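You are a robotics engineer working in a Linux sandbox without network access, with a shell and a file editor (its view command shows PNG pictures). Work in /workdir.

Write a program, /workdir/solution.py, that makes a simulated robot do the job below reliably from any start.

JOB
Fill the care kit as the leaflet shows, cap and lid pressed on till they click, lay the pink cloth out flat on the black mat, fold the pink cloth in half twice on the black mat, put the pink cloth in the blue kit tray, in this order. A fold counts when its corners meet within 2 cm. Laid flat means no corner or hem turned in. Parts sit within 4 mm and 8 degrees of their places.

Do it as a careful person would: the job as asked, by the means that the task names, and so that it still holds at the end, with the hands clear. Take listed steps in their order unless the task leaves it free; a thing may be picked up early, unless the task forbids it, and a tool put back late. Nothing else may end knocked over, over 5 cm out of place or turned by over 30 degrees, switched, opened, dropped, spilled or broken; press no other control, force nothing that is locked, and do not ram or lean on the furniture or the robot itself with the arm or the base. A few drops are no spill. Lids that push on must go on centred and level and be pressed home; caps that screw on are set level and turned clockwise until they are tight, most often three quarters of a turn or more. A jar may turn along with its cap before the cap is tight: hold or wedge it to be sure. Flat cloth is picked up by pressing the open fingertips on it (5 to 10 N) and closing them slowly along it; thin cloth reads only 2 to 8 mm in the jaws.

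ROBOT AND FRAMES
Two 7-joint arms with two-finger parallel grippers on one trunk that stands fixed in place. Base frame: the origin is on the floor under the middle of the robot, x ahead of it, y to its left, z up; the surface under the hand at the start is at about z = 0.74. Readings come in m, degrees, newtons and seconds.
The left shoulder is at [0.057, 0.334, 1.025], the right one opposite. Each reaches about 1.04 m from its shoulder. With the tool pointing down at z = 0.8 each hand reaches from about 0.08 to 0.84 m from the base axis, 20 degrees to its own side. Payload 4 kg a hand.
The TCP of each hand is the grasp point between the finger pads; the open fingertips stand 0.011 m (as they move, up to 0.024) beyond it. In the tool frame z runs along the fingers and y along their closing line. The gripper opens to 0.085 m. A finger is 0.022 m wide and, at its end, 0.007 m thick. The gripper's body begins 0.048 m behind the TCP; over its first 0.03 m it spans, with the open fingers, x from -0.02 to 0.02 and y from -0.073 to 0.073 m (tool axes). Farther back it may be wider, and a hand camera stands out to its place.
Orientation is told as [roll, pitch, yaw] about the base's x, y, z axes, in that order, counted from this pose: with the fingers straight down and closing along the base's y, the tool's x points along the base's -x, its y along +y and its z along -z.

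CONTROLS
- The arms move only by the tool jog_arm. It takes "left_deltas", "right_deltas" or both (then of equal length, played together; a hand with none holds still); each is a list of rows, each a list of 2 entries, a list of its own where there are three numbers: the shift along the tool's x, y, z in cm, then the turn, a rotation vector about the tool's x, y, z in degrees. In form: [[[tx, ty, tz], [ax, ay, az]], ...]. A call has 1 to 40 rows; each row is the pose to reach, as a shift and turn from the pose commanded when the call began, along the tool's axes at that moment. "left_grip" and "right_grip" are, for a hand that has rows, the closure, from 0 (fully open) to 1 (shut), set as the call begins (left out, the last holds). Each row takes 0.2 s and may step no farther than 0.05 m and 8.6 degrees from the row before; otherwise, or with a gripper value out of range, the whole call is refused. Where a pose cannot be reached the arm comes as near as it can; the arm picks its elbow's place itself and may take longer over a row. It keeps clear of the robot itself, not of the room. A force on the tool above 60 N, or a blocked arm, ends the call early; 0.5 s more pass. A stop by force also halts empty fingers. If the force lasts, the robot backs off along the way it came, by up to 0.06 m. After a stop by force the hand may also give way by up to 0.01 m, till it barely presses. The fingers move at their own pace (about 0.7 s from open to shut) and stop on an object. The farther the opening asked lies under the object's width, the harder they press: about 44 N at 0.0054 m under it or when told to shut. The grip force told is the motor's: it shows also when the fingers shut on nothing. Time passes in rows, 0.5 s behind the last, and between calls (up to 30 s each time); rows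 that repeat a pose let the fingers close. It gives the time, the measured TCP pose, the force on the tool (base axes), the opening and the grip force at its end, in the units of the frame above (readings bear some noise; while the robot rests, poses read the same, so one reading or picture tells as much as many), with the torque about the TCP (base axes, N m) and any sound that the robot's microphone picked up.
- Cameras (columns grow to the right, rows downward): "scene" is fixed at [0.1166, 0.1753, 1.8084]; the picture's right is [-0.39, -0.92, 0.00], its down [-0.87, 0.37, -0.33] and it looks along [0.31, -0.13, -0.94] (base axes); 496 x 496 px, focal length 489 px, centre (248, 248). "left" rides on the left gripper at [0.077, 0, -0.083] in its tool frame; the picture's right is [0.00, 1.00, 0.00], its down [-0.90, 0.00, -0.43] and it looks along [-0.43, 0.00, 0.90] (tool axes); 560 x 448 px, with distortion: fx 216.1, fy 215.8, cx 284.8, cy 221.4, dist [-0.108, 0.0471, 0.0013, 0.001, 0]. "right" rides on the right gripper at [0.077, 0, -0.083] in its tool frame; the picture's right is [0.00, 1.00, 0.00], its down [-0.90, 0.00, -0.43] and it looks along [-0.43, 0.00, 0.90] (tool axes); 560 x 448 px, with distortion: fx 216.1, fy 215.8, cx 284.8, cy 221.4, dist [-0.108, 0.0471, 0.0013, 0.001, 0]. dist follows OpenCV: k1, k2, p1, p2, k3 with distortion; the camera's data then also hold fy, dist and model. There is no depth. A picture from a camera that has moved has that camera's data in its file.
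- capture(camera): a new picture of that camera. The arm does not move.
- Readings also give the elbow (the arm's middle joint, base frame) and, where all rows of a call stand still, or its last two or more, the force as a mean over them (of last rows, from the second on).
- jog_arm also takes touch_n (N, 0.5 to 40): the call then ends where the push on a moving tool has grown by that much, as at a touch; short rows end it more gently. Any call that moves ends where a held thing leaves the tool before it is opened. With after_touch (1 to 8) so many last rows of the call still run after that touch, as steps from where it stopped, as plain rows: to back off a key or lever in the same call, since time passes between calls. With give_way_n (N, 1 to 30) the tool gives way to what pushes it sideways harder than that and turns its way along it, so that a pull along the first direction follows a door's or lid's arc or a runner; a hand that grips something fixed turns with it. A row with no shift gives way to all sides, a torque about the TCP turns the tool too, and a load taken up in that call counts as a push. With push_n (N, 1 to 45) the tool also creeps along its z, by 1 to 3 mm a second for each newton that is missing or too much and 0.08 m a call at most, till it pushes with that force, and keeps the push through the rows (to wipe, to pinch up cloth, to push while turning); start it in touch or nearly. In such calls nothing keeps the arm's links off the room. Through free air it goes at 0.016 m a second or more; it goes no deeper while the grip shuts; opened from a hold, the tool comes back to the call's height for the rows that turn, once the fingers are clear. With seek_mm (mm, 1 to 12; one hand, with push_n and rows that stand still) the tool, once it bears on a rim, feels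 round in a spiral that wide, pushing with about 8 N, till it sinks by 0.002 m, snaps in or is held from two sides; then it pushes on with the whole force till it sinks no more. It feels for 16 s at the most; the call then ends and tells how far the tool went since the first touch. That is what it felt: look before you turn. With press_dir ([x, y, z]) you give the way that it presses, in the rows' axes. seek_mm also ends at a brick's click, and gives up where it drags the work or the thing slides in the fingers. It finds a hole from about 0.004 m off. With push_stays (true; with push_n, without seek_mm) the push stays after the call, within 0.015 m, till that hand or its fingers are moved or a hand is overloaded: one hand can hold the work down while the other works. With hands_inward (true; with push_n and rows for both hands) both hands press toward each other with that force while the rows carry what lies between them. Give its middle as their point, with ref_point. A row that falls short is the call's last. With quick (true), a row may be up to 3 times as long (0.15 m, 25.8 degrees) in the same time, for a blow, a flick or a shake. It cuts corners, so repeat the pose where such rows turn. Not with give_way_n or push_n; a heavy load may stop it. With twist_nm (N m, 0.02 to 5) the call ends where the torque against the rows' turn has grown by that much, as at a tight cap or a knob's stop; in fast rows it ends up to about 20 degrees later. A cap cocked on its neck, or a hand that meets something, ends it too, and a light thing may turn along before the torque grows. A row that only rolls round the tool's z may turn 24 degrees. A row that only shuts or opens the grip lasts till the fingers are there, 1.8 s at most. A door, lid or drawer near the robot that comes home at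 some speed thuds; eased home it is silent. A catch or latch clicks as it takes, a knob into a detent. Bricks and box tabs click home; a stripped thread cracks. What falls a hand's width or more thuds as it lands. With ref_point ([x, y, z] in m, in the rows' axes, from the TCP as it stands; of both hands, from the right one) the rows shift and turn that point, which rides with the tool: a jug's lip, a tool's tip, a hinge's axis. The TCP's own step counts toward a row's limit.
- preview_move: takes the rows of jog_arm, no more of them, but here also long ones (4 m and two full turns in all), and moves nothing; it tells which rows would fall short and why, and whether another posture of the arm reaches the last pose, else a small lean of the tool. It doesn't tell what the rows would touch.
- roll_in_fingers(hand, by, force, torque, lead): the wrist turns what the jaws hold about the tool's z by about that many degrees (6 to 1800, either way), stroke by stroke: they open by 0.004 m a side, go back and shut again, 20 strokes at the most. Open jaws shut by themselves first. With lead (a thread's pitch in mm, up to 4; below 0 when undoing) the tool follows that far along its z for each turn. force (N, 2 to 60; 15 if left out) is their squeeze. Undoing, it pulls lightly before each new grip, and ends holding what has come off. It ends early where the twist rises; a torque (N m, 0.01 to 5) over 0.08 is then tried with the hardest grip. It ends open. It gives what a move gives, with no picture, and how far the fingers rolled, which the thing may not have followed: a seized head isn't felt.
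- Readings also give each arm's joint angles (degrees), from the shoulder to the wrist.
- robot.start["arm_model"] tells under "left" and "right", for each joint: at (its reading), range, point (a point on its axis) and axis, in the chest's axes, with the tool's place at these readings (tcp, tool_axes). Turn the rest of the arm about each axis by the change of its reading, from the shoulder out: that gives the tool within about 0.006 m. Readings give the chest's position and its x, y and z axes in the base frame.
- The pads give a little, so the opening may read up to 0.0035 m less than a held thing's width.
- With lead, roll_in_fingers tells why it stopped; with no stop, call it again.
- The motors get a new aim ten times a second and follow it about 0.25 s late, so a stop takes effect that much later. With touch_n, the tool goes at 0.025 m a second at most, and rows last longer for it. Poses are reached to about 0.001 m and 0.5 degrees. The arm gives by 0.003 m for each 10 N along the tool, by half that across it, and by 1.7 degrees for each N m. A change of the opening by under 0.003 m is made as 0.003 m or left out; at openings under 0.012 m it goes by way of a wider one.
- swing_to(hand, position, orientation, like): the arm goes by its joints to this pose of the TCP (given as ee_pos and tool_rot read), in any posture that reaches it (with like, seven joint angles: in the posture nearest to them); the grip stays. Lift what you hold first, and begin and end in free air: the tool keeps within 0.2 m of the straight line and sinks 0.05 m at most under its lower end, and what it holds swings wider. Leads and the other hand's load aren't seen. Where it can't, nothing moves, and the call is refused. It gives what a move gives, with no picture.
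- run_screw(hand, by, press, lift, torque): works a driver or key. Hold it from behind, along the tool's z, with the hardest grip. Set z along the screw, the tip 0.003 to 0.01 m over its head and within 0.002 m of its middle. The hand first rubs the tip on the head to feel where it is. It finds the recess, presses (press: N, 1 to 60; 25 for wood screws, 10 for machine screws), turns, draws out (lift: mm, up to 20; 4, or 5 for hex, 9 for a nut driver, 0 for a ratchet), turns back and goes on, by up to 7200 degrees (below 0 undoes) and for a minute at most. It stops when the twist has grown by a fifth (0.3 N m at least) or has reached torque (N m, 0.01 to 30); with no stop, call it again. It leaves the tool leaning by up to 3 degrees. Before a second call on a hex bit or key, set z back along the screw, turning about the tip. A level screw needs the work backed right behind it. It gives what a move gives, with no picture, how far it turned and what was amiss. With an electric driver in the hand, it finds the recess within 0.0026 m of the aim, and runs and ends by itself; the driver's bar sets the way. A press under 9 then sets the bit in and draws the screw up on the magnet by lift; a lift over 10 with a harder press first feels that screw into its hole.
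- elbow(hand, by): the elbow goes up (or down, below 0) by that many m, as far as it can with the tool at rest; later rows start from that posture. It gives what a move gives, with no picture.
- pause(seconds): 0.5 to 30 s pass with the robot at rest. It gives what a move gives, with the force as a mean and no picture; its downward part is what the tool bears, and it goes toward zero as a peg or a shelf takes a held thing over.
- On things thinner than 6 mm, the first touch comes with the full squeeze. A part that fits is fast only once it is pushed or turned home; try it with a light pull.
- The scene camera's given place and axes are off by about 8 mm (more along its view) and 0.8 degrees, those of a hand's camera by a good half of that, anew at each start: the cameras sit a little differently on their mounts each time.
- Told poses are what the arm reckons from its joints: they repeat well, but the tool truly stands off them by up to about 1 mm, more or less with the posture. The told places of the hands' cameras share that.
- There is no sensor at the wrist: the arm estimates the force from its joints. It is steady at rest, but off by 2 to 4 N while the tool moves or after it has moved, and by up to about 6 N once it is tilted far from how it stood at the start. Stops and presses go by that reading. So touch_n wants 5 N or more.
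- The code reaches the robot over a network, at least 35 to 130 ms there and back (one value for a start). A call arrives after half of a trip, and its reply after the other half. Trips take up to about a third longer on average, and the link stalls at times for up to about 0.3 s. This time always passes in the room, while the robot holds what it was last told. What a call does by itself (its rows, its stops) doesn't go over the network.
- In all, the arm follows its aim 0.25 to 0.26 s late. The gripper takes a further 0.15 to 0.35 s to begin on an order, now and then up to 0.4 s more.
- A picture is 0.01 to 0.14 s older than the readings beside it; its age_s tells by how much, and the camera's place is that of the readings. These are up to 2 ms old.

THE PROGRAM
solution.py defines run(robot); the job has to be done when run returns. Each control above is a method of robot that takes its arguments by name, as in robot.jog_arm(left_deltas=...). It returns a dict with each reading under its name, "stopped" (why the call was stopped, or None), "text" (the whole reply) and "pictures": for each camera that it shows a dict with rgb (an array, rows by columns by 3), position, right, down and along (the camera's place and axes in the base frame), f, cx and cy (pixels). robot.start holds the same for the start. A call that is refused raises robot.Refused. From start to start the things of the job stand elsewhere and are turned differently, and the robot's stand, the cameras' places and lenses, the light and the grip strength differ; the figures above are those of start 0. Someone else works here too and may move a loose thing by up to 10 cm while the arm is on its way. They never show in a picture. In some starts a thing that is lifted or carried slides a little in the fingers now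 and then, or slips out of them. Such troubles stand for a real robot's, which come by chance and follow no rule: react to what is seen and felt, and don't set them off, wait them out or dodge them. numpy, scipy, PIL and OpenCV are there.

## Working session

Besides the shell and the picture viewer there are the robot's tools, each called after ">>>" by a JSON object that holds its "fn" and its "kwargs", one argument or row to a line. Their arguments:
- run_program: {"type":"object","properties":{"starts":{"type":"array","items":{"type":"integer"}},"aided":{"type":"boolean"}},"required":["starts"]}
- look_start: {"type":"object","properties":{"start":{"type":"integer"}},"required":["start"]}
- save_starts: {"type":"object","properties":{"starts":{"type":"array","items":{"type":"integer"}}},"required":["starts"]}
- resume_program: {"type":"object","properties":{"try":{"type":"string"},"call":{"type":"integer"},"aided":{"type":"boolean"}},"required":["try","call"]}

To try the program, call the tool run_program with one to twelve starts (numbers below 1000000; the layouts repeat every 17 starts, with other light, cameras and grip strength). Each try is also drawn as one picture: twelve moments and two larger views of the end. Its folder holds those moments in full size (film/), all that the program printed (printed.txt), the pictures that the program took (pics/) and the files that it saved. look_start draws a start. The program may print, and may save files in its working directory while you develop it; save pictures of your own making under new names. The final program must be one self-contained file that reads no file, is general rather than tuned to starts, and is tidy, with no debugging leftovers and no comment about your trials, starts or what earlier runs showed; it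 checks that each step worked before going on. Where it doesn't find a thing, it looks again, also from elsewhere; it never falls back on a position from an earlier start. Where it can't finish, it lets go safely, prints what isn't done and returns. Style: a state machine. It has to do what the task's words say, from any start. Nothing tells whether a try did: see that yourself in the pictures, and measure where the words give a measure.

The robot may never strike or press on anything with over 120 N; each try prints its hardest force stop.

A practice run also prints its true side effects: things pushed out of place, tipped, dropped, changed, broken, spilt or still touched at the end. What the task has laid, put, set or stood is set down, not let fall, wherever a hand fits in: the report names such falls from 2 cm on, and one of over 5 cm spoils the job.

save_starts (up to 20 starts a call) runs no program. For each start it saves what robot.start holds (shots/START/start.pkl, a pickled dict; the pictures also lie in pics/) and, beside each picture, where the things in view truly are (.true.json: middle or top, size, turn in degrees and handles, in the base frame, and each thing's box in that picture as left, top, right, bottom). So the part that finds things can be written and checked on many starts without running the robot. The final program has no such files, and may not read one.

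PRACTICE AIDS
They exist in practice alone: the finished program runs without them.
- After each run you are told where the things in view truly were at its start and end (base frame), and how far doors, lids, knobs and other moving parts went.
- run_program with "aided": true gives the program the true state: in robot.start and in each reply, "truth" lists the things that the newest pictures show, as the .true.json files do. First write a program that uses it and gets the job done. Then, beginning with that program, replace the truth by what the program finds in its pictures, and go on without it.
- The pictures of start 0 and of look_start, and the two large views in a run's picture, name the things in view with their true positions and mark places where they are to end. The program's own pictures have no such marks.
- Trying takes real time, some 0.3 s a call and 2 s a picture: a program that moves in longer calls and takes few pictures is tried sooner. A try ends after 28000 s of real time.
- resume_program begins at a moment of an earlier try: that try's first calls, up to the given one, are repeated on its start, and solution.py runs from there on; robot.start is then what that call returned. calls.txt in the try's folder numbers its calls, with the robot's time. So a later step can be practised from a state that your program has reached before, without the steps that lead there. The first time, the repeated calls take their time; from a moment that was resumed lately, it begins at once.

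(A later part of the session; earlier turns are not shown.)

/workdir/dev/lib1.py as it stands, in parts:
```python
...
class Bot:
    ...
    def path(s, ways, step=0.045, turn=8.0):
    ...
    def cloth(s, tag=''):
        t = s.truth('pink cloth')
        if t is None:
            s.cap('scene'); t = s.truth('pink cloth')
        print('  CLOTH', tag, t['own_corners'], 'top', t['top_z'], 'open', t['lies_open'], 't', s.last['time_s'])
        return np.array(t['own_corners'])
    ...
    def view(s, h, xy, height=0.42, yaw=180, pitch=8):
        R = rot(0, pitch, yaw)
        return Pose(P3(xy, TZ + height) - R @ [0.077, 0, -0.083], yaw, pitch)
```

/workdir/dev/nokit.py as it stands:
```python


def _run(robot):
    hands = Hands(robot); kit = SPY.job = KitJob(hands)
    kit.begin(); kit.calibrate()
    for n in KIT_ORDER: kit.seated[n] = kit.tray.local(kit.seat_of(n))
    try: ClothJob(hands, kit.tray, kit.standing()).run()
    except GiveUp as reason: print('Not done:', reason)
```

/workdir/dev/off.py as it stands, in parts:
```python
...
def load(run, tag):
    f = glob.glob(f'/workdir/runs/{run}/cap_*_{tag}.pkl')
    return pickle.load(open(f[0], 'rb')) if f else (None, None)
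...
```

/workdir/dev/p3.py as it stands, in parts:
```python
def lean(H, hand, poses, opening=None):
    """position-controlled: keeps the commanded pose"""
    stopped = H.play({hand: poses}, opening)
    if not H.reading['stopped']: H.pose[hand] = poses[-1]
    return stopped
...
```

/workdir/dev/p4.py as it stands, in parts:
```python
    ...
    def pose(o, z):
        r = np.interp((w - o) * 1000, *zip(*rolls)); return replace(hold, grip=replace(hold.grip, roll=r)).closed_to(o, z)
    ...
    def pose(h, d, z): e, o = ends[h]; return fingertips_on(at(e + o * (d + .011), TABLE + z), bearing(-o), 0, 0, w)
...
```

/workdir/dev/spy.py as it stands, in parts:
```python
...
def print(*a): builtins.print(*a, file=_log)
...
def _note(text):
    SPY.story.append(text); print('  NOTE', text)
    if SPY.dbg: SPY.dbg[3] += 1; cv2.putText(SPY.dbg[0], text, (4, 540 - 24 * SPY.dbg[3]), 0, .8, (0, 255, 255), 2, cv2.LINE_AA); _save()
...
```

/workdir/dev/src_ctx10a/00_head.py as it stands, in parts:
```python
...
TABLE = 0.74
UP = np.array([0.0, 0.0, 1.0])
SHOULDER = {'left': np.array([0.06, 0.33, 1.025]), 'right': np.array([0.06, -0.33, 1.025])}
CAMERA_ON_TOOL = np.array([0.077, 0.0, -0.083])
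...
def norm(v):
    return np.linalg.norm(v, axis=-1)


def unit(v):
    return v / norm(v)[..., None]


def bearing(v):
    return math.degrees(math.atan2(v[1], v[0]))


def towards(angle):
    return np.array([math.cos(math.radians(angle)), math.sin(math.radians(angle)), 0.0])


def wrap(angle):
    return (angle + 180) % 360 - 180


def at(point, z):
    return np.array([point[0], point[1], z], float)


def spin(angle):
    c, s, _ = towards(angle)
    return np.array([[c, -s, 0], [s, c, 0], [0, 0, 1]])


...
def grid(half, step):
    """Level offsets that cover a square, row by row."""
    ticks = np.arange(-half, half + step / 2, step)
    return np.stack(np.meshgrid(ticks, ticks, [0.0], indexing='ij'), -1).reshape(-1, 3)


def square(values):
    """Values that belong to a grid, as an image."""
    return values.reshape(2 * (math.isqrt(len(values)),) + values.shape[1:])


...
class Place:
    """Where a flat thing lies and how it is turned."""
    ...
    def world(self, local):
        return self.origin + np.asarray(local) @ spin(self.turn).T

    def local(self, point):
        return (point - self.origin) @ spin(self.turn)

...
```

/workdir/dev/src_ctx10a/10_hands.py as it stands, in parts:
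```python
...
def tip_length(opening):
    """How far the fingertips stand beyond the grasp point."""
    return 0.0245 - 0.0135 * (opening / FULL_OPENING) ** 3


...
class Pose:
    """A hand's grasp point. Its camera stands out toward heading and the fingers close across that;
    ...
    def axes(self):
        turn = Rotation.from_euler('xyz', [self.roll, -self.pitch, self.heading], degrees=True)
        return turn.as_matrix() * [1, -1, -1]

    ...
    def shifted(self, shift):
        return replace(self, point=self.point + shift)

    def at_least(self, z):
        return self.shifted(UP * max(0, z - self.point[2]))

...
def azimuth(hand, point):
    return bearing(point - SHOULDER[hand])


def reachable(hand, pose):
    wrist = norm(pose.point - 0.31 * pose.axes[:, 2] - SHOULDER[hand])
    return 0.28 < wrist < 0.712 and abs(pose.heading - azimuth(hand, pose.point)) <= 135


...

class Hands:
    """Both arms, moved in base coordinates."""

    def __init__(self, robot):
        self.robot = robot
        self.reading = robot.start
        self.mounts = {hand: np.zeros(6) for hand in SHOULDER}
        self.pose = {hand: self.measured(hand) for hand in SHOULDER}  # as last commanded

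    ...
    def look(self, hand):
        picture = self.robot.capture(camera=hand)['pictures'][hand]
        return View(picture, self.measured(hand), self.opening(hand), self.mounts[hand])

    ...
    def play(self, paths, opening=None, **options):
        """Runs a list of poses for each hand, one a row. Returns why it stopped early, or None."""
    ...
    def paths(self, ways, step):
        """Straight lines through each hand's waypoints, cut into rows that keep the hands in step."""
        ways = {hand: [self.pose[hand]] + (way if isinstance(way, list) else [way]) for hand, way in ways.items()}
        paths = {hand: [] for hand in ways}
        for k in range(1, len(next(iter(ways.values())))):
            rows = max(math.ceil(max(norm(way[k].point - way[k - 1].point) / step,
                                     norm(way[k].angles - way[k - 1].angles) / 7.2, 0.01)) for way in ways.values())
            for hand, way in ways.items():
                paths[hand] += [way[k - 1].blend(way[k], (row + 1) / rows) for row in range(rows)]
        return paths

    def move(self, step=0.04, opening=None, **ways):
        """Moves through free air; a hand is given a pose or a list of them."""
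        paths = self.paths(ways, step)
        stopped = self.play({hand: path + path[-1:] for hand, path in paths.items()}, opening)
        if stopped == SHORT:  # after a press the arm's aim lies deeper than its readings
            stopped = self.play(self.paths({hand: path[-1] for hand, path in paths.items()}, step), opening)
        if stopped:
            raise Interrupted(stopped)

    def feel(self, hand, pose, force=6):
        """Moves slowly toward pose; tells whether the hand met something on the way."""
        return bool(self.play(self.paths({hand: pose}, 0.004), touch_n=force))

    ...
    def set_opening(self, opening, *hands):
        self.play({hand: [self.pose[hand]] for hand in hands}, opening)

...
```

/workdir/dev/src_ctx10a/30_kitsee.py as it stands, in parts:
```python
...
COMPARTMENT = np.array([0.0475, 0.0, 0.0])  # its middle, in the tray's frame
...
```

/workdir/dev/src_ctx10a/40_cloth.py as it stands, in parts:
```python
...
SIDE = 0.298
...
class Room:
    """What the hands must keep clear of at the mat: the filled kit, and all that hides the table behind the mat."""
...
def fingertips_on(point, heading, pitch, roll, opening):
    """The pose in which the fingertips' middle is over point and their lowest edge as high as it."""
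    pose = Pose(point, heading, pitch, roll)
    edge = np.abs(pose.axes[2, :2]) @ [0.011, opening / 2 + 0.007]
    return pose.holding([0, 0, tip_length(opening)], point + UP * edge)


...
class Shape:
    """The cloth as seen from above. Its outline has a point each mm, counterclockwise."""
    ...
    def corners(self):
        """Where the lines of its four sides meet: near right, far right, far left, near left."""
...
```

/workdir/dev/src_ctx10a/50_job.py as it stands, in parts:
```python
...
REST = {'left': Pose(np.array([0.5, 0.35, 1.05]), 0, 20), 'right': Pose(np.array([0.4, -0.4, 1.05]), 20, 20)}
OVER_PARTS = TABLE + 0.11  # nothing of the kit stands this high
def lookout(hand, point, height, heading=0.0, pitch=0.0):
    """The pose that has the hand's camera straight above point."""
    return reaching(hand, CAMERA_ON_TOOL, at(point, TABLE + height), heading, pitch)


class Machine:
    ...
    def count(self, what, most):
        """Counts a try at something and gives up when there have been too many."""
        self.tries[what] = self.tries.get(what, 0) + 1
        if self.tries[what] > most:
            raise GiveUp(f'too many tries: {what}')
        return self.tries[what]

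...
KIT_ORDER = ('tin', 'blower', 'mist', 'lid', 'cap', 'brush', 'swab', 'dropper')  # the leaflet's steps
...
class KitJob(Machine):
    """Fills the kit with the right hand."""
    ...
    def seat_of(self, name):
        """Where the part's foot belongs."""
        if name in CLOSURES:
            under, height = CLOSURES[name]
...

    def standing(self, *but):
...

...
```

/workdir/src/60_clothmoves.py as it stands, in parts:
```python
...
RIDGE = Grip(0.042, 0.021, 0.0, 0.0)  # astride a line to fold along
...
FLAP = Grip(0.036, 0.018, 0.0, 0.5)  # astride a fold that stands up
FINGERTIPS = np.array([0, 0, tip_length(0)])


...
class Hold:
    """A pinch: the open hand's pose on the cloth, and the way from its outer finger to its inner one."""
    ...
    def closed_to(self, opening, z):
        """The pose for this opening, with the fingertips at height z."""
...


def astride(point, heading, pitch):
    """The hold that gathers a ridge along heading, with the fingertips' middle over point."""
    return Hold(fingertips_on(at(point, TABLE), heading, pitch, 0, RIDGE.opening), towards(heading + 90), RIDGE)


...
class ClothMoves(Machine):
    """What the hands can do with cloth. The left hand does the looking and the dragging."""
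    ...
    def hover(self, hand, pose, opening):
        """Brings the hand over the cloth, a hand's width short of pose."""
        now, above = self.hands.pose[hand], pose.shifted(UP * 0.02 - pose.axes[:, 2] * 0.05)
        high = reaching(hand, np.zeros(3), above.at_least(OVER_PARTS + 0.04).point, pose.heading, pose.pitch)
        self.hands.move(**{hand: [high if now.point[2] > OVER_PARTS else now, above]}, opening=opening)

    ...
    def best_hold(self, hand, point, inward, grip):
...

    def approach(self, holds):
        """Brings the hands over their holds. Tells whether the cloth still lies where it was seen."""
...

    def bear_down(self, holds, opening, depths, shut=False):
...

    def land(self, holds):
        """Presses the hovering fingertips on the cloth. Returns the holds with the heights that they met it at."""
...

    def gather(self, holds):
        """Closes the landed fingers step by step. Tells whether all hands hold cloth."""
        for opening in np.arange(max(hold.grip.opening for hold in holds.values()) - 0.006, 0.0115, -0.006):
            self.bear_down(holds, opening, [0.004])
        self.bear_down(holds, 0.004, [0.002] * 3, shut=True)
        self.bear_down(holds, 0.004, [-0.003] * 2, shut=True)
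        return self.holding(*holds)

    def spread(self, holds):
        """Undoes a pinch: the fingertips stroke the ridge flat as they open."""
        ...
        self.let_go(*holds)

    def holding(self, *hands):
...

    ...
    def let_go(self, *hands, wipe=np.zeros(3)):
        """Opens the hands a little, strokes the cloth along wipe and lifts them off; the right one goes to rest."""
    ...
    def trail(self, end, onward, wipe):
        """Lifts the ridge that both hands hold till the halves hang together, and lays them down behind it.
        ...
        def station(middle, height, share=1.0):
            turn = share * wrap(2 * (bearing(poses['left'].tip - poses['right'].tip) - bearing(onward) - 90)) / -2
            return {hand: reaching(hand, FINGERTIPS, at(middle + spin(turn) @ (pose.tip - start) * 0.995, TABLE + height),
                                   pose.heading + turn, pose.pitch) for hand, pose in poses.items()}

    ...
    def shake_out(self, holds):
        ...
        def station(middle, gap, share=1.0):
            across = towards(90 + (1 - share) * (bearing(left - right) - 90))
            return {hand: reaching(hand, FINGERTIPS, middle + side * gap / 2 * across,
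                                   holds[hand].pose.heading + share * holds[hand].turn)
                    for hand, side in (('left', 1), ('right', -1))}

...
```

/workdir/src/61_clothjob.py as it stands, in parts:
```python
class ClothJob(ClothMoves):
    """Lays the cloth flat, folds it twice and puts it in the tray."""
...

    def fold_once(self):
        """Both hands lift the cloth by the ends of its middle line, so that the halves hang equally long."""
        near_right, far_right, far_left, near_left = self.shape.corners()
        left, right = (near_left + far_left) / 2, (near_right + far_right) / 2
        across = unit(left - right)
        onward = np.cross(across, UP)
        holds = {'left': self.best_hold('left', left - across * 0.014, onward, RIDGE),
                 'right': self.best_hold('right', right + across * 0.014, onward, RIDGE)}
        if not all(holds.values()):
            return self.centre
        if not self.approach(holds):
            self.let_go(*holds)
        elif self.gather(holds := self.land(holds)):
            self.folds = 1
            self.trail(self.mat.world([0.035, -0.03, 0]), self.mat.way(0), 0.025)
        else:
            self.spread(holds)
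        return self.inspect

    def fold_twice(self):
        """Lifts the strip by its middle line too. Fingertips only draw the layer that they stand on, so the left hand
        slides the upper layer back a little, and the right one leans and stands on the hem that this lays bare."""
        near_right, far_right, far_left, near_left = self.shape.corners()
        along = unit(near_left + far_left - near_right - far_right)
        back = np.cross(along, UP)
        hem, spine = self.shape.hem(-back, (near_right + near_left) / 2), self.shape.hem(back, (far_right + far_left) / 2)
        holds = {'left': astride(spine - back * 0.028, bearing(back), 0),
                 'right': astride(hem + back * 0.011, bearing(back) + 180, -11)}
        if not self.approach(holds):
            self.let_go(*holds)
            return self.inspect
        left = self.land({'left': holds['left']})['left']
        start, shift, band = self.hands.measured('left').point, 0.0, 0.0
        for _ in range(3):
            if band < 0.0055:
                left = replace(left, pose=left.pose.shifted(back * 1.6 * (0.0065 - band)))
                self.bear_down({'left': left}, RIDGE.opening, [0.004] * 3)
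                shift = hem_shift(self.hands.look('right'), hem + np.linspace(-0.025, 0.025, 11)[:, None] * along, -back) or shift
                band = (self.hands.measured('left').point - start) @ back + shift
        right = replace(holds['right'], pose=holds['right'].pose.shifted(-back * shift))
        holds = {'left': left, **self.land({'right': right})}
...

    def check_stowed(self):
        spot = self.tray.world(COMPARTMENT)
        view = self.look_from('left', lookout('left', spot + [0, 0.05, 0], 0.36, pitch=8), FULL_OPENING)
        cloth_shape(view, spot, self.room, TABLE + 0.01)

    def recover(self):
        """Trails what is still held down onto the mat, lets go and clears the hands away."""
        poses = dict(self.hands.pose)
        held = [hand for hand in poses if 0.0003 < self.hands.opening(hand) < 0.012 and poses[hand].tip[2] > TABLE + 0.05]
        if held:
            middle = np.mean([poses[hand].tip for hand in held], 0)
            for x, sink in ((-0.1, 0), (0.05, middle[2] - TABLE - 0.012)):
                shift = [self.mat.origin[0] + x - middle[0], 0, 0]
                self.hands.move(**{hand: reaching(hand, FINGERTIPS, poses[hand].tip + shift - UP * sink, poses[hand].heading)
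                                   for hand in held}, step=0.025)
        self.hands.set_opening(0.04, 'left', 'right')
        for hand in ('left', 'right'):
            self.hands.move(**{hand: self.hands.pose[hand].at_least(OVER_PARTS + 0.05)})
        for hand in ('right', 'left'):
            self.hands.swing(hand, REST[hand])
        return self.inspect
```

View /workdir/v/m.png

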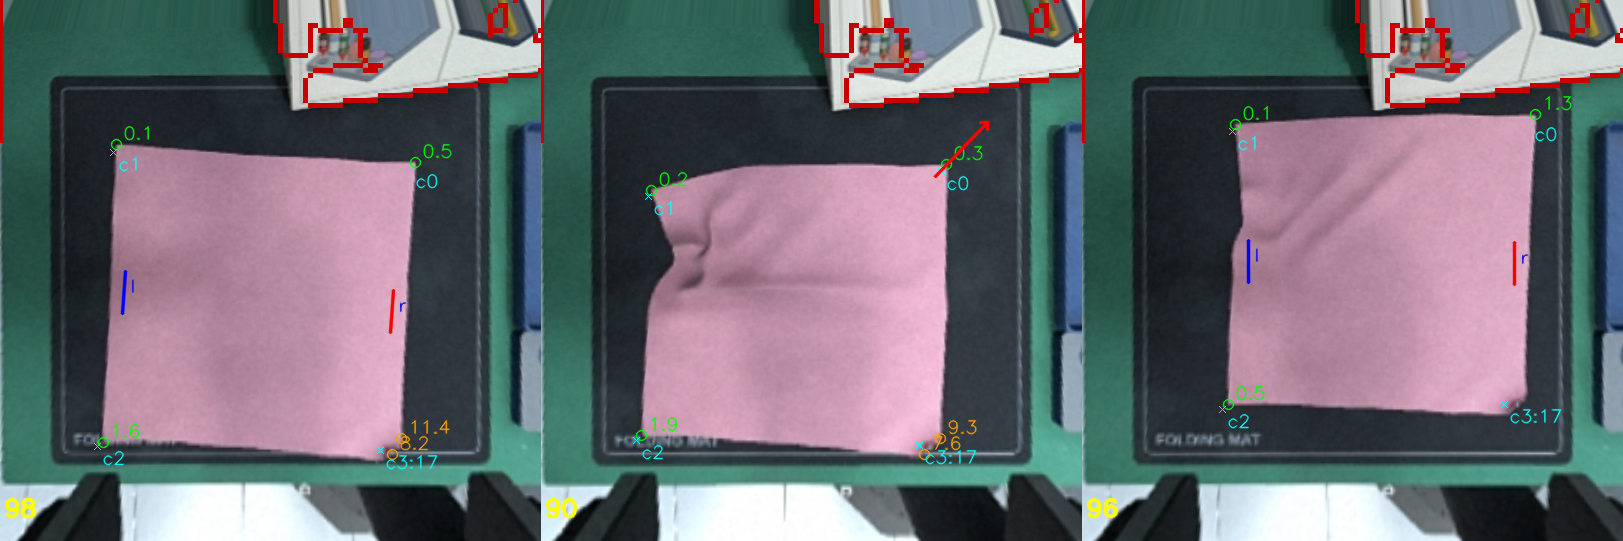

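```bash
cd /workdir && cp -r src dev/src_ctx11a && python3 - <<'EOF'
import re
def sub(f, a, b, n=1):
    s = open(f).read(); assert s.count(a) >= 1, (f, a); open(f, 'w').write(s.replace(a, b) if n == 0 else s.replace(a, b, n))
h = 'src/10_hands.py'
s = open(h).read()
a = s.index('def reachable(hand, pose):'); b = s.index('class Hands:')
s = s[:a] + '''def within_arm(hand, pose):
    return 0.28 < norm(pose.point - 0.31 * pose.axes[:, 2] - SHOULDER[hand]) < 0.712


def reachable(hand, pose):
    return within_arm(hand, pose) and abs(pose.heading - azimuth(hand, pose.point)) <= 135


LEANS = sorted(itertools.product(range(-60, 61, 3), repeat=2), key=lambda lean: math.hypot(*lean))
FINGERTIPS = np.array([0, 0, tip_length(0)])


def reaching(hand, pose, pivot=FINGERTIPS):
    """The pose, leant about pivot (in the tool's axes) by no more than the arm needs."""
    point = pose.point + pose.axes @ pivot
    poses = (replace(pose, pitch=pose.pitch + p, roll=pose.roll + r).holding(pivot, point) for p, r in LEANS)
    return next((leant for leant in poses if within_arm(hand, leant)), pose)


def tips_at(point, heading, pitch=0.0):
    return Pose(point, heading, pitch).holding(FINGERTIPS, point)


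''' + s[b:]
s = s.replace('''        """Moves through free air; a hand is given a pose or a list of them."""
        paths = self.paths(ways, step)
''', '''        """Moves through free air; a hand is given a pose or a list of them."""
        paths = self.paths({hand: [reaching(hand, pose) for pose in (way if isinstance(way, list) else [way])]
                            for hand, way in ways.items()}, step)
''')
s = s.replace("self.play(self.paths({hand: path[-1] for hand, path in paths.items()}, step), opening)", "self.play(self.paths({hand: path[-1:] for hand, path in paths.items()}, step), opening)")
s = s.replace("ways = {hand: [self.pose[hand]] + (way if isinstance(way, list) else [way]) for hand, way in ways.items()}", "ways = {hand: [self.pose[hand], *way] for hand, way in ways.items()}")
s = s.replace("self.paths({hand: pose}, 0.004)", "self.paths({hand: [pose]}, 0.004)")
open(h, 'w').write(s)
sub('src/50_job.py', "return reaching(hand, CAMERA_ON_TOOL, at(point, TABLE + height), heading, pitch)",
    "return reaching(hand, Pose(point, heading, pitch).holding(CAMERA_ON_TOOL, at(point, TABLE + height)), CAMERA_ON_TOOL)")
m = 'src/60_clothmoves.py'
sub(m, "FINGERTIPS = np.array([0, 0, tip_length(0)])\n", "")
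sub(m, '''        high = reaching(hand, np.zeros(3), above.at_least(OVER_PARTS + 0.04).point, pose.heading, pose.pitch)
''', '''        high = above.at_least(OVER_PARTS + 0.04)
''')
sub(m, '''            return {hand: reaching(hand, FINGERTIPS, at(middle + spin(turn) @ (pose.tip - start) * 0.995, TABLE + height),
                                   pose.heading + turn, pose.pitch) for hand, pose in poses.items()}''',
'''            return {hand: tips_at(at(middle + spin(turn) @ (pose.tip - start) * 0.995, TABLE + height),
                                  pose.heading + turn, pose.pitch) for hand, pose in poses.items()}''')
sub(m, '''            return {hand: reaching(hand, FINGERTIPS, middle + side * gap / 2 * across,
                                   holds[hand].pose.heading + share * holds[hand].turn)
''', '''            return {hand: tips_at(middle + side * gap / 2 * across, holds[hand].pose.heading + share * holds[hand].turn)
''')
sub(m, '''def astride(point, heading, pitch):
    """The hold that gathers a ridge along heading, with the fingertips' middle over point."""
    return Hold(fingertips_on(at(point, TABLE), heading, pitch, 0, RIDGE.opening), towards(heading + 90), RIDGE)
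''', '''def astride(point, inward, heading, pitch, level=TABLE):
    """The hold that gathers a ridge from point on inward. The hand leans about the fingertips' edges at point."""
    middle = at(point + inward * 0.011 * towards(pitch)[0], TABLE)
    return Hold(fingertips_on(middle, heading, pitch, 0, RIDGE.opening), towards(heading + 90), RIDGE, level=level)
''')
sub(m, '''    def gather(self, holds):
        """Closes the landed fingers step by step. Tells whether all hands hold cloth."""
        for opening in np.arange(max(hold.grip.opening for hold in holds.values()) - 0.006, 0.0115, -0.006):
            self.bear_down(holds, opening, [0.004])
''', '''    def narrow(self, holds, to):
        """Closes the landed fingers step by step, down to this opening."""
        for opening in np.arange(max(map(self.hands.opening, holds)) - 0.0045, to - 0.001, -0.006):
            self.bear_down(holds, to + 0.006 * round((opening - to) / 0.006), [0.004])

    def gather(self, holds):
        """Shuts the landed fingers. Tells whether all hands hold cloth."""
        self.narrow(holds, 0.012)
''')
j = 'src/61_clothjob.py'
s = open(j).read()
a = s.index('    def fold_once(self):'); b = s.index('    def check_stowed(self):')
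s = s[:a] + '''    def fold_once(self):
        """Both hands lift the cloth by the ends of its middle line, so that the halves hang equally long."""
        near_right, far_right, far_left, near_left = self.shape.corners()
        left, right = (near_left + far_left) / 2, (near_right + far_right) / 2
        inward = {'left': unit(right - left), 'right': unit(left - right)}
        onward = np.cross(inward['right'], UP)
        holds = {hand: self.best_hold(hand, end + inward[hand] * 0.014, onward, RIDGE)
                 for hand, end in (('left', left), ('right', right))}
        if not all(holds.values()):
            return self.centre
        if not self.approach(holds):
            self.let_go(*holds)
            return self.inspect
        self.gather(holds := self.land(holds))
        for hand, other in itertools.permutations(holds):
            if self.holding(other) and not self.holding(hand):  # a ridge that is lifted runs on to the far hem
                self.hands.move(**{one: self.hands.pose[one].shifted(UP * 0.025) for one in holds}, step=0.012)
                self.hands.set_opening(RIDGE.opening, hand)
                self.gather(self.land({hand: replace(holds[hand], pose=holds[hand].pose.shifted(inward[hand] * 0.01))}))
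        if self.holding(*holds):
            self.folds = 1
            self.trail(self.mat.world([0.035, -0.03, 0]), self.mat.way(0), 0.025)
        else:
            self.let_go(*holds)
        return self.inspect

    def fold_twice(self):
        """Lifts the strip by its middle line too. Fingertips only draw the layer that they stand on, so the right hand
        slides the upper hem back a little, then leans and stands on the lower one."""
        near_right, far_right, far_left, near_left = self.shape.corners()
        along = unit(near_left + far_left - near_right - far_right)
        back = np.cross(along, UP)
        hem, spine = self.shape.hem(-back, (near_right + near_left) / 2), self.shape.hem(back, (far_right + far_left) / 2)

        def hem_now():
            shift = hem_shift(self.hands.look('right'), hem + np.linspace(-0.016, 0.016, 11)[:, None] * along, -back)
            return hem - back * (shift or 0)

        def right(pitch, level=TABLE):
            return astride(edge, back, bearing(back) + 180, pitch, level)

        edge = hem - back * VAR['out']
        self.hands.move(left=tips_at(self.mat.world([0.1, 0.2, 0.22]), 0))
        if not self.approach({'right': right(2)}):
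            self.let_go('right')
            return self.inspect
        hem = hem_now()
        edge = hem - back * VAR['out']
        level = self.land({'right': right(2)})['right'].level
        for _ in range(3):
            if (edge - hem) @ back < 0.003:
                edge = hem + back * 0.0045
                self.bear_down({'right': right(2, level)}, RIDGE.opening, [0.003] * 3)
                hem = hem_now()
        level -= 0.0012
        self.rock('right', [right(pitch, level) for pitch in np.linspace(2, -25, 5)], RIDGE.opening)
        left = astride(spine - back * 0.017, -back, bearing(back), -4)
        self.hover('left', left.pose, RIDGE.opening)
        holds = {**self.land({'left': left}), 'right': right(-25, level)}
        if VAR['flat']:
            self.narrow(holds, 0.024)
            self.rock('right', [right(pitch, level) for pitch in np.linspace(-25, -4, 4)], 0.024)
            holds['right'] = right(-4, level)
        if self.gather(holds):
            self.folds = 2
            self.trail(self.mat.world([0.01, -0.125, 0]), self.mat.way(-90), 0.0)
        else:
            self.spread(holds)
        return self.inspect

    # ---- putting it in the tray

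    def stow(self):
        """Draws the folded cloth by its last fold over the tray's rim, so that its layers never hang free."""
        near_right, far_right, *_ = self.shape.corners()
        along = unit(far_right - near_right)
        inward = np.cross(UP, along)
        end = self.tray.world(COMPARTMENT + [0, -0.066, 0])
        hold = self.best_hold('right', self.shape.hem(-inward, (near_right + far_right) / 2), inward, FLAP)
        self.hands.move(left=REST['left'])
        self.approach({'right': hold})
        self.hands.move(right=[hold.closed_to(FLAP.opening, TABLE + z) for z in (0.02, 0.005)], step=0.012)
        for opening in (0.027, 0.018, 0.012, 0.004):
            self.hands.play({'right': [hold.closed_to(opening, TABLE + 0.005)] * 2}, opening if opening > 0.01 else 0.0)
        start = self.hands.pose['right'].tip
        heading = hold.pose.heading + wrap(self.tray.turn - bearing(along))
        way = [at(start - inward * 0.005, TABLE + 0.03)] + [end + [0, y, z] for y, z in VAR['way']]
        self.hands.move(right=[tips_at(point, heading) for point in way], step=0.015)
        self.let_go('right')
        return self.check_stowed

''' + s[b:]
s = s.replace('''                self.hands.move(**{hand: reaching(hand, FINGERTIPS, poses[hand].tip + shift - UP * sink, poses[hand].heading)
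                                   for hand in held}, step=0.025)''', '''                self.hands.move(**{hand: tips_at(poses[hand].tip + shift - UP * sink, poses[hand].heading)
                                   for hand in held}, step=0.025)''')
open(j, 'w').write(s)
sub(m, '''    def narrow(self, holds, to):''', '''    def rock(self, hand, holds, opening):
        """Takes the landed hand through the holds, which differ in how they lean."""
        self.hands.bear_down({hand: [hold.closed_to(opening, hold.level - 0.004) for hold in holds + holds[-1:]]}, opening)

    def narrow(self, holds, to):''')
EOF
cat > dev/e32.py <<'EOF'
CAP = 270
VAR = {}
WAYS = dict(low=[(.21, .085), (.06, .085), (.025, .04), (0, .011)], hang=[(.24, .16), (.165, .165), (.15, .125), (.095, .07), (.025, .025), (0, .011)])
def shot(job, tag, hand='left'):
    v = job.hands.look(hand); cv2.imwrite(f'x_{SPY.n:03d}_{tag}.png', v.rgb[..., ::-1].astype(np.uint8)); return v
def variant(name='counter'):
    f = '/workdir/dev/' + name; n = int(open(f).read()); open(f, 'w').write(str(n + 1)); return n
_inspect0 = ClothJob.inspect
def _inspect(self):
    global CAP
    folds = self.folds
    if folds: CAP = 480
    state = _inspect0(self)
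    if folds == 1 and not VAR:
        VAR.update(out=.005, flat=variant() % 3 > 0); SPY.story.append('FLAT' if VAR['flat'] else 'LEAN')
    if folds == 2 and self.folds:
        w = ('low', 'hang')[variant('counter2') % 2]; VAR['way'] = WAYS[w]; SPY.story.append(w)
    if folds and not self.folds: _note('REJECTED'); return self.fold_twice if folds == 1 else None
    return state
ClothJob.inspect = _inspect
_hs = hem_shift
def hem_shift(view, points, outward):
    cv2.imwrite(f'x_{SPY.n:03d}_pulled.png', view.rgb[..., ::-1].astype(np.uint8)); o = _hs(view, points, outward); SPY.story.append('h-' if o is None else f'h{o * 1000:.1f}'); return o
_bd = Hands.bear_down
def _bear(self, paths, opening=None):
    _bd(self, paths, opening)
    if SPY.state == 'fold_twice' and 'right' in paths and (round(opening * 1000) in (24,) or len(paths['right']) == 6): shot(SPY.job, f'w{opening * 1000:.0f}', 'right')
Hands.bear_down = _bear
_carry = ClothMoves.carry
def _carried(self, stations, step):
    _carry(self, stations, step)
    if SPY.state == 'fold_twice' and len(stations) == 1: shot(self, 'lifted', 'right')
ClothMoves.carry = _carried
_play = Hands.play
def _played(self, paths, opening=None, **k):
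    if SPY.state == 'stow' and opening == 0.027: shot(SPY.job, 'flap', 'right')
    if SPY.state == 'stow' and opening == 0.03: shot(SPY.job, 'tray', 'right'); SPY.story.append(f'T{self.opening("right") * 1000:.1f}')
    o = _play(self, paths, opening, **k)
    if SPY.state == 'stow' and opening == 0.0: shot(SPY.job, 'held', 'right'); SPY.story.append(f'F{self.opening("right") * 1000:.1f}')
    return o
Hands.play = _played
EOF
grep -n "reaching(" src/*.py; echo 0 > dev/counter; echo 0 > dev/counter2; dev/mk.sh dev/nokit.py dev/e32.py; cat dev/off.py; ls dev
```

```text
src/10_hands.py:88:def reaching(hand, pose, pivot=FINGERTIPS):
src/10_hands.py:162:        paths = self.paths({hand: [reaching(hand, pose) for pose in (way if isinstance(way, list) else [way])]
src/50_job.py:11:    return reaching(hand, Pose(point, heading, pitch).holding(CAMERA_ON_TOOL, at(point, TABLE + height)), CAMERA_ON_TOOL)
import glob, json, pickle, os, sys, time
_src = ''.join(open(f).read() for f in sorted(glob.glob('/workdir/src/*.py')))
exec(compile(_src, '/workdir/v/built.py', 'exec')); open('/workdir/v/built.py', 'w').write(_src)
def load(run, tag):
    f = glob.glob(f'/workdir/runs/{run}/cap_*_{tag}.pkl')
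    return pickle.load(open(f[0], 'rb')) if f else (None, None)
def sheet(L, cols, name='/workdir/v/m.png'):
    L = [np.clip(x, 0, 255).astype(np.uint8) for x in L]
    L = [np.dstack([x] * 3) if x.ndim == 2 else x for x in L]
    while len(L) % cols: L.append(np.zeros_like(L[0]))
    cv2.imwrite(name, np.vstack([np.hstack(L[i:i + cols]) for i in range(0, len(L), cols)])[:, :, ::-1])
NAMES = dict(tin='silver polish tin', blower='red dust blower', mist='blue mist bottle', lid='purple tin lid', cap='orange pump cap', brush='yellow port brush', swab='green swab tube', dropper='brown dropper bottle')

def cap(d, n, opening=0.085):
    """(View, truth dict) of capture n of run folder d"""
    c = pickle.load(open(f'/workdir/runs/{d}/cap_{n:03d}.pkl', 'rb'))
    if len(c) == 4:
        pic, o, m, t = c
        A = np.array([pic['right'], pic['down'], pic['along']]).T @ np.array([[0, 1, 0], [-.9026, 0, -.4305], [-.4305, 0, .9026]])
        r, p, h = Rotation.from_matrix(A * [1, -1, -1]).as_euler('xyz', degrees=True)
        pose = Pose(o, h, -p, r).holding(CAMERA_ON_TOOL, o)
    else:
        pic, q, opening, m, t = c; pose = Pose(*q)
    return View(pic, pose, opening, m), {x['name']: x for x in t or []}
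base3.py
base5.py
base8.py
counter
counter2
e11.py
e12.py
e13.py
e14.py
e15.py
e16.py
e17.py
e18.py
e19.py
e20.py
e21.py
e22.py
e23.py
e24.py
e25.py
e26.py
e27.py
e28.py
e29.py
e30.py
e31.py
e32.py
evalspot.py
exp1.py
exp10.py
exp2.py
exp3.py
exp4.py
exp5.py
exp6.py
exp7.py
exp8.py
exp9.py
f2.py
inhand.py
last.py
lib0.py
lib1.py
look1.py
mk.sh
mm.py
mo.py
mont.py
nokit.py
off.py
old_built.py
p2.py
p3.py
p4.py
p5.py
res.py
rows.py
seg.sh
show.sh
spy.py
src_ctx10a
src_ctx11a
src_ctx5
src_ctx7
src_ctx9a
st.sh
t1.py
vis1.py
xs.py
zoom.py
zs.py
```

```bash
cd /workdir && python3 - <<'EOF'
f='src/60_clothmoves.py'; s=open(f).read()
a='''        for opening in np.arange(max(map(self.hands.opening, holds)) - 0.0045, to - 0.001, -0.006):
            self.bear_down(holds, to + 0.006 * round((opening - to) / 0.006), [0.004])
'''
assert a in s
s=s.replace(a,'''        for opening in np.arange(to, max(map(self.hands.opening, holds)) - 0.002, 0.006)[::-1]:
            self.bear_down(holds, opening, [0.004])
''')
open(f,'w').write(s)
EOF
cat > dev/fake.py <<'EOF'
"""Dry run of the cloth moves on a robot that just follows."""
exec(open('/workdir/dev/off.py').read())
class Fake:
    class Refused(Exception): pass
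    def __init__(s, quiet=False):
        s.P = {'left': REST['left'], 'right': REST['right']}; s.A = {h: (p.point, p.axes) for h, p in s.P.items()}; s.w = dict(left=.085, right=.085); s.start = s.read(); s.quiet = quiet; s.shut = .0035
        s.pic = pickle.load(open(sorted(glob.glob('/workdir/runs/079_start9/cap_*.pkl'))[-1], 'rb'))[0]
    def read(s):
        o = dict(stopped=None, text='', time_s=0)
        for h, (p, A) in s.A.items():
            r, pi, hd = Rotation.from_matrix(A * [1, -1, -1]).as_euler('xyz', degrees=True)
            o.update({h + '_ee_pos': p.tolist(), h + '_tool_rot': [-r, -pi, wrap(hd + 180)], h + '_gripper_width': s.w[h], h + '_force': [0, 0, 0], h + '_gripper_force': 0})
        return o
    def jog_arm(s, **k):
        t = []
        for h in s.A:
            if h + '_deltas' in k:
                p0, A0 = p, A = s.A[h]; assert 1 <= len(k[h + '_deltas']) <= 40
                for sh, rot in k[h + '_deltas']:
                    q, B = p0 + A0 @ sh / 100, A0 @ Rotation.from_rotvec(rot, degrees=True).as_matrix()
                    assert norm(q - p) <= .05 and Rotation.from_matrix(A.T @ B).magnitude() <= math.radians(8.6), 'row too long'
                    p, A = q, B
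                s.A[h] = p, A
                if h + '_grip' in k: s.w[h] = max(s.shut, .085 * (1 - k[h + '_grip']))
                r, pi, hd = Rotation.from_matrix(A * [1, -1, -1]).as_euler('xyz', degrees=True)
                t.append(f"{h[0]} n{len(k[h + '_deltas'])} tip{np.rint((p + A[:, 2] * tip_length(s.w[h]) - UP * TABLE) * 1000).astype(int).tolist()} {round(hd)},{round(-pi)},{round(r)} w{s.w[h] * 1000:.0f}")
        if not s.quiet: print('  ', ' | '.join(t), {a: b for a, b in k.items() if a in ('touch_n', 'push_n')} or '')
        return s.read()
    def swing_to(s, hand, position, orientation, like):
        p = Pose(np.array(position), orientation[2] + 180, orientation[1], -orientation[0]); s.A[hand] = p.point, p.axes; return s.read()
    def capture(s, camera): return dict(pictures={camera: s.pic})
    def pause(s, seconds): return s.read()
def rect(mid, w, l, turn=0):
    c = np.array([[-w, -l, 0], [w, -l, 0], [w, l, 0], [-w, l, 0], [-w, -l, 0]]) / 2
    return Shape(Place(at(mid, TABLE), turn).world(np.vstack([np.linspace(a, b, int(norm(a - b) * 1000), endpoint=False) for a, b in zip(c, c[1:])])))
def job_at(mx, my, quiet=False):
    hands = Hands(Fake(quiet)); kit = KitJob(hands); kit.tray = Place(np.array([mx - .007, my - .34, TABLE]))
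    for n in KIT_ORDER: kit.seated[n] = kit.tray.local(kit.seat_of(n))
    job = ClothJob(hands, kit.tray, kit.standing()); job.mat = Place(np.array([mx, my, TABLE])); job.room = Room(job.mat, [], job.tray, job.standing)
    job.room.gaps = np.maximum(mx + 0.18 - square(job.mat.origin + grid(0.6, Room.STEP))[..., 0], 0)
    return job
Shape.lies_in = lambda s, v: True
EOF
cat > /tmp/t.py <<'EOF'
exec(open('/workdir/dev/fake.py').read())
VAR = dict(out=.005, flat=True, way=[(.24, .16), (.165, .165), (.15, .125), (.095, .07), (.025, .025), (0, .011)])
def hem_shift(*a): return 0.
job = job_at(.582, .18)
job.shape = rect(job.mat.origin, SIDE, SIDE); job.hands.robot.quiet = True; job.fold_once(); job.hands.robot.quiet = False
job.shape = rect(job.mat.world([-.04, -.03, 0]), SIDE / 2, SIDE); job.fold_twice()
job.shape = rect(job.mat.world([.01, -.05, 0]), SIDE / 2, SIDE / 2); job.stow()
EOF
python3 /tmp/t.py; dev/mk.sh dev/nokit.py dev/e32.py
```

```text
   l n14 tip[682, 380, 221] 0,0,0 w30 
   r n26 tip[475, 150, 70] -180,2,0 w42 
   r n3 tip[473, 150, 16] -180,2,0 w42 
   r n5 tip[473, 150, -5] -180,2,0 w42 
   r n3 tip[483, 150, -8] -180,2,0 w42 
   r n6 tip[482, 150, -6] -180,-25,0 w42 
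   l n10 tip[592, 150, 71] 0,-4,0 w42 
   l n3 tip[589, 150, 17] 0,-4,0 w42 
   l n5 tip[589, 150, -4] 0,-4,0 w42 
   l n1 tip[589, 150, -8] 0,-4,0 w36 | r n1 tip[482, 150, -6] -180,-25,0 w36 
   l n1 tip[589, 150, -8] 0,-4,0 w30 | r n1 tip[482, 150, -6] -180,-25,0 w30 
   l n1 tip[589, 150, -8] 0,-4,0 w24 | r n1 tip[482, 150, -6] -180,-25,0 w24 
   r n5 tip[483, 150, -9] -180,-4,0 w24 
   l n1 tip[589, 150, -8] 0,-4,0 w18 | r n1 tip[483, 150, -9] -180,-4,0 w18 
   l n1 tip[589, 150, -8] 0,-4,0 w12 | r n1 tip[483, 150, -9] -180,-4,0 w12 
   l n3 tip[589, 150, -6] 0,-4,0 w4 | r n3 tip[483, 150, -7] -180,-4,0 w4 
   l n2 tip[589, 150, -1] 0,-4,0 w4 | r n2 tip[483, 150, -2] -180,-4,0 w4 
   l n5 tip[588, 150, 40] 0,-4,0 w4 | r n5 tip[483, 150, 40] -180,-4,0 w4 
   l n14 tip[645, 243, 165] 0,-4,0 w4 | r n14 tip[539, 243, 165] -180,-13,-6 w4 
   l n19 tip[645, 55, 6] 0,-4,0 w4 | r n19 tip[539, 55, 6] -180,-4,0 w4 
   l n2 tip[645, 55, 7] 0,-4,0 w30 | r n2 tip[539, 55, 7] -180,-4,0 w30 
   l n2 tip[645, 55, 7] 0,-4,0 w30 | r n2 tip[539, 55, 7] -180,-4,0 w30 
   l n5 tip[645, 55, 62] 0,-4,0 w30 | r n5 tip[539, 55, 62] -180,-4,0 w30 
   r n27 tip[408, -397, 288] 20,20,0 w30 
   l n11 tip[508, 350, 288] 0,20,0 w30 
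   r n16 tip[592, 55, 70] 0,0,0 w36 
   r n8 tip[592, 55, 5] 0,0,0 w36 
   r n2 tip[592, 60, 5] 0,0,0 w27 
   r n2 tip[592, 64, 5] 0,0,0 w18 
   r n2 tip[592, 67, 5] 0,0,0 w12 
   r n2 tip[592, 71, 5] 0,0,0 w4 
   r n36 tip[623, -226, 11] 0,0,0 w4 
   r n2 tip[623, -226, 12] 0,0,0 w30 
   r n2 tip[623, -226, 12] 0,0,0 w30 
   r n5 tip[623, -226, 67] 0,0,0 w30 
   r n11 tip[408, -397, 288] 20,20,0 w30 
```

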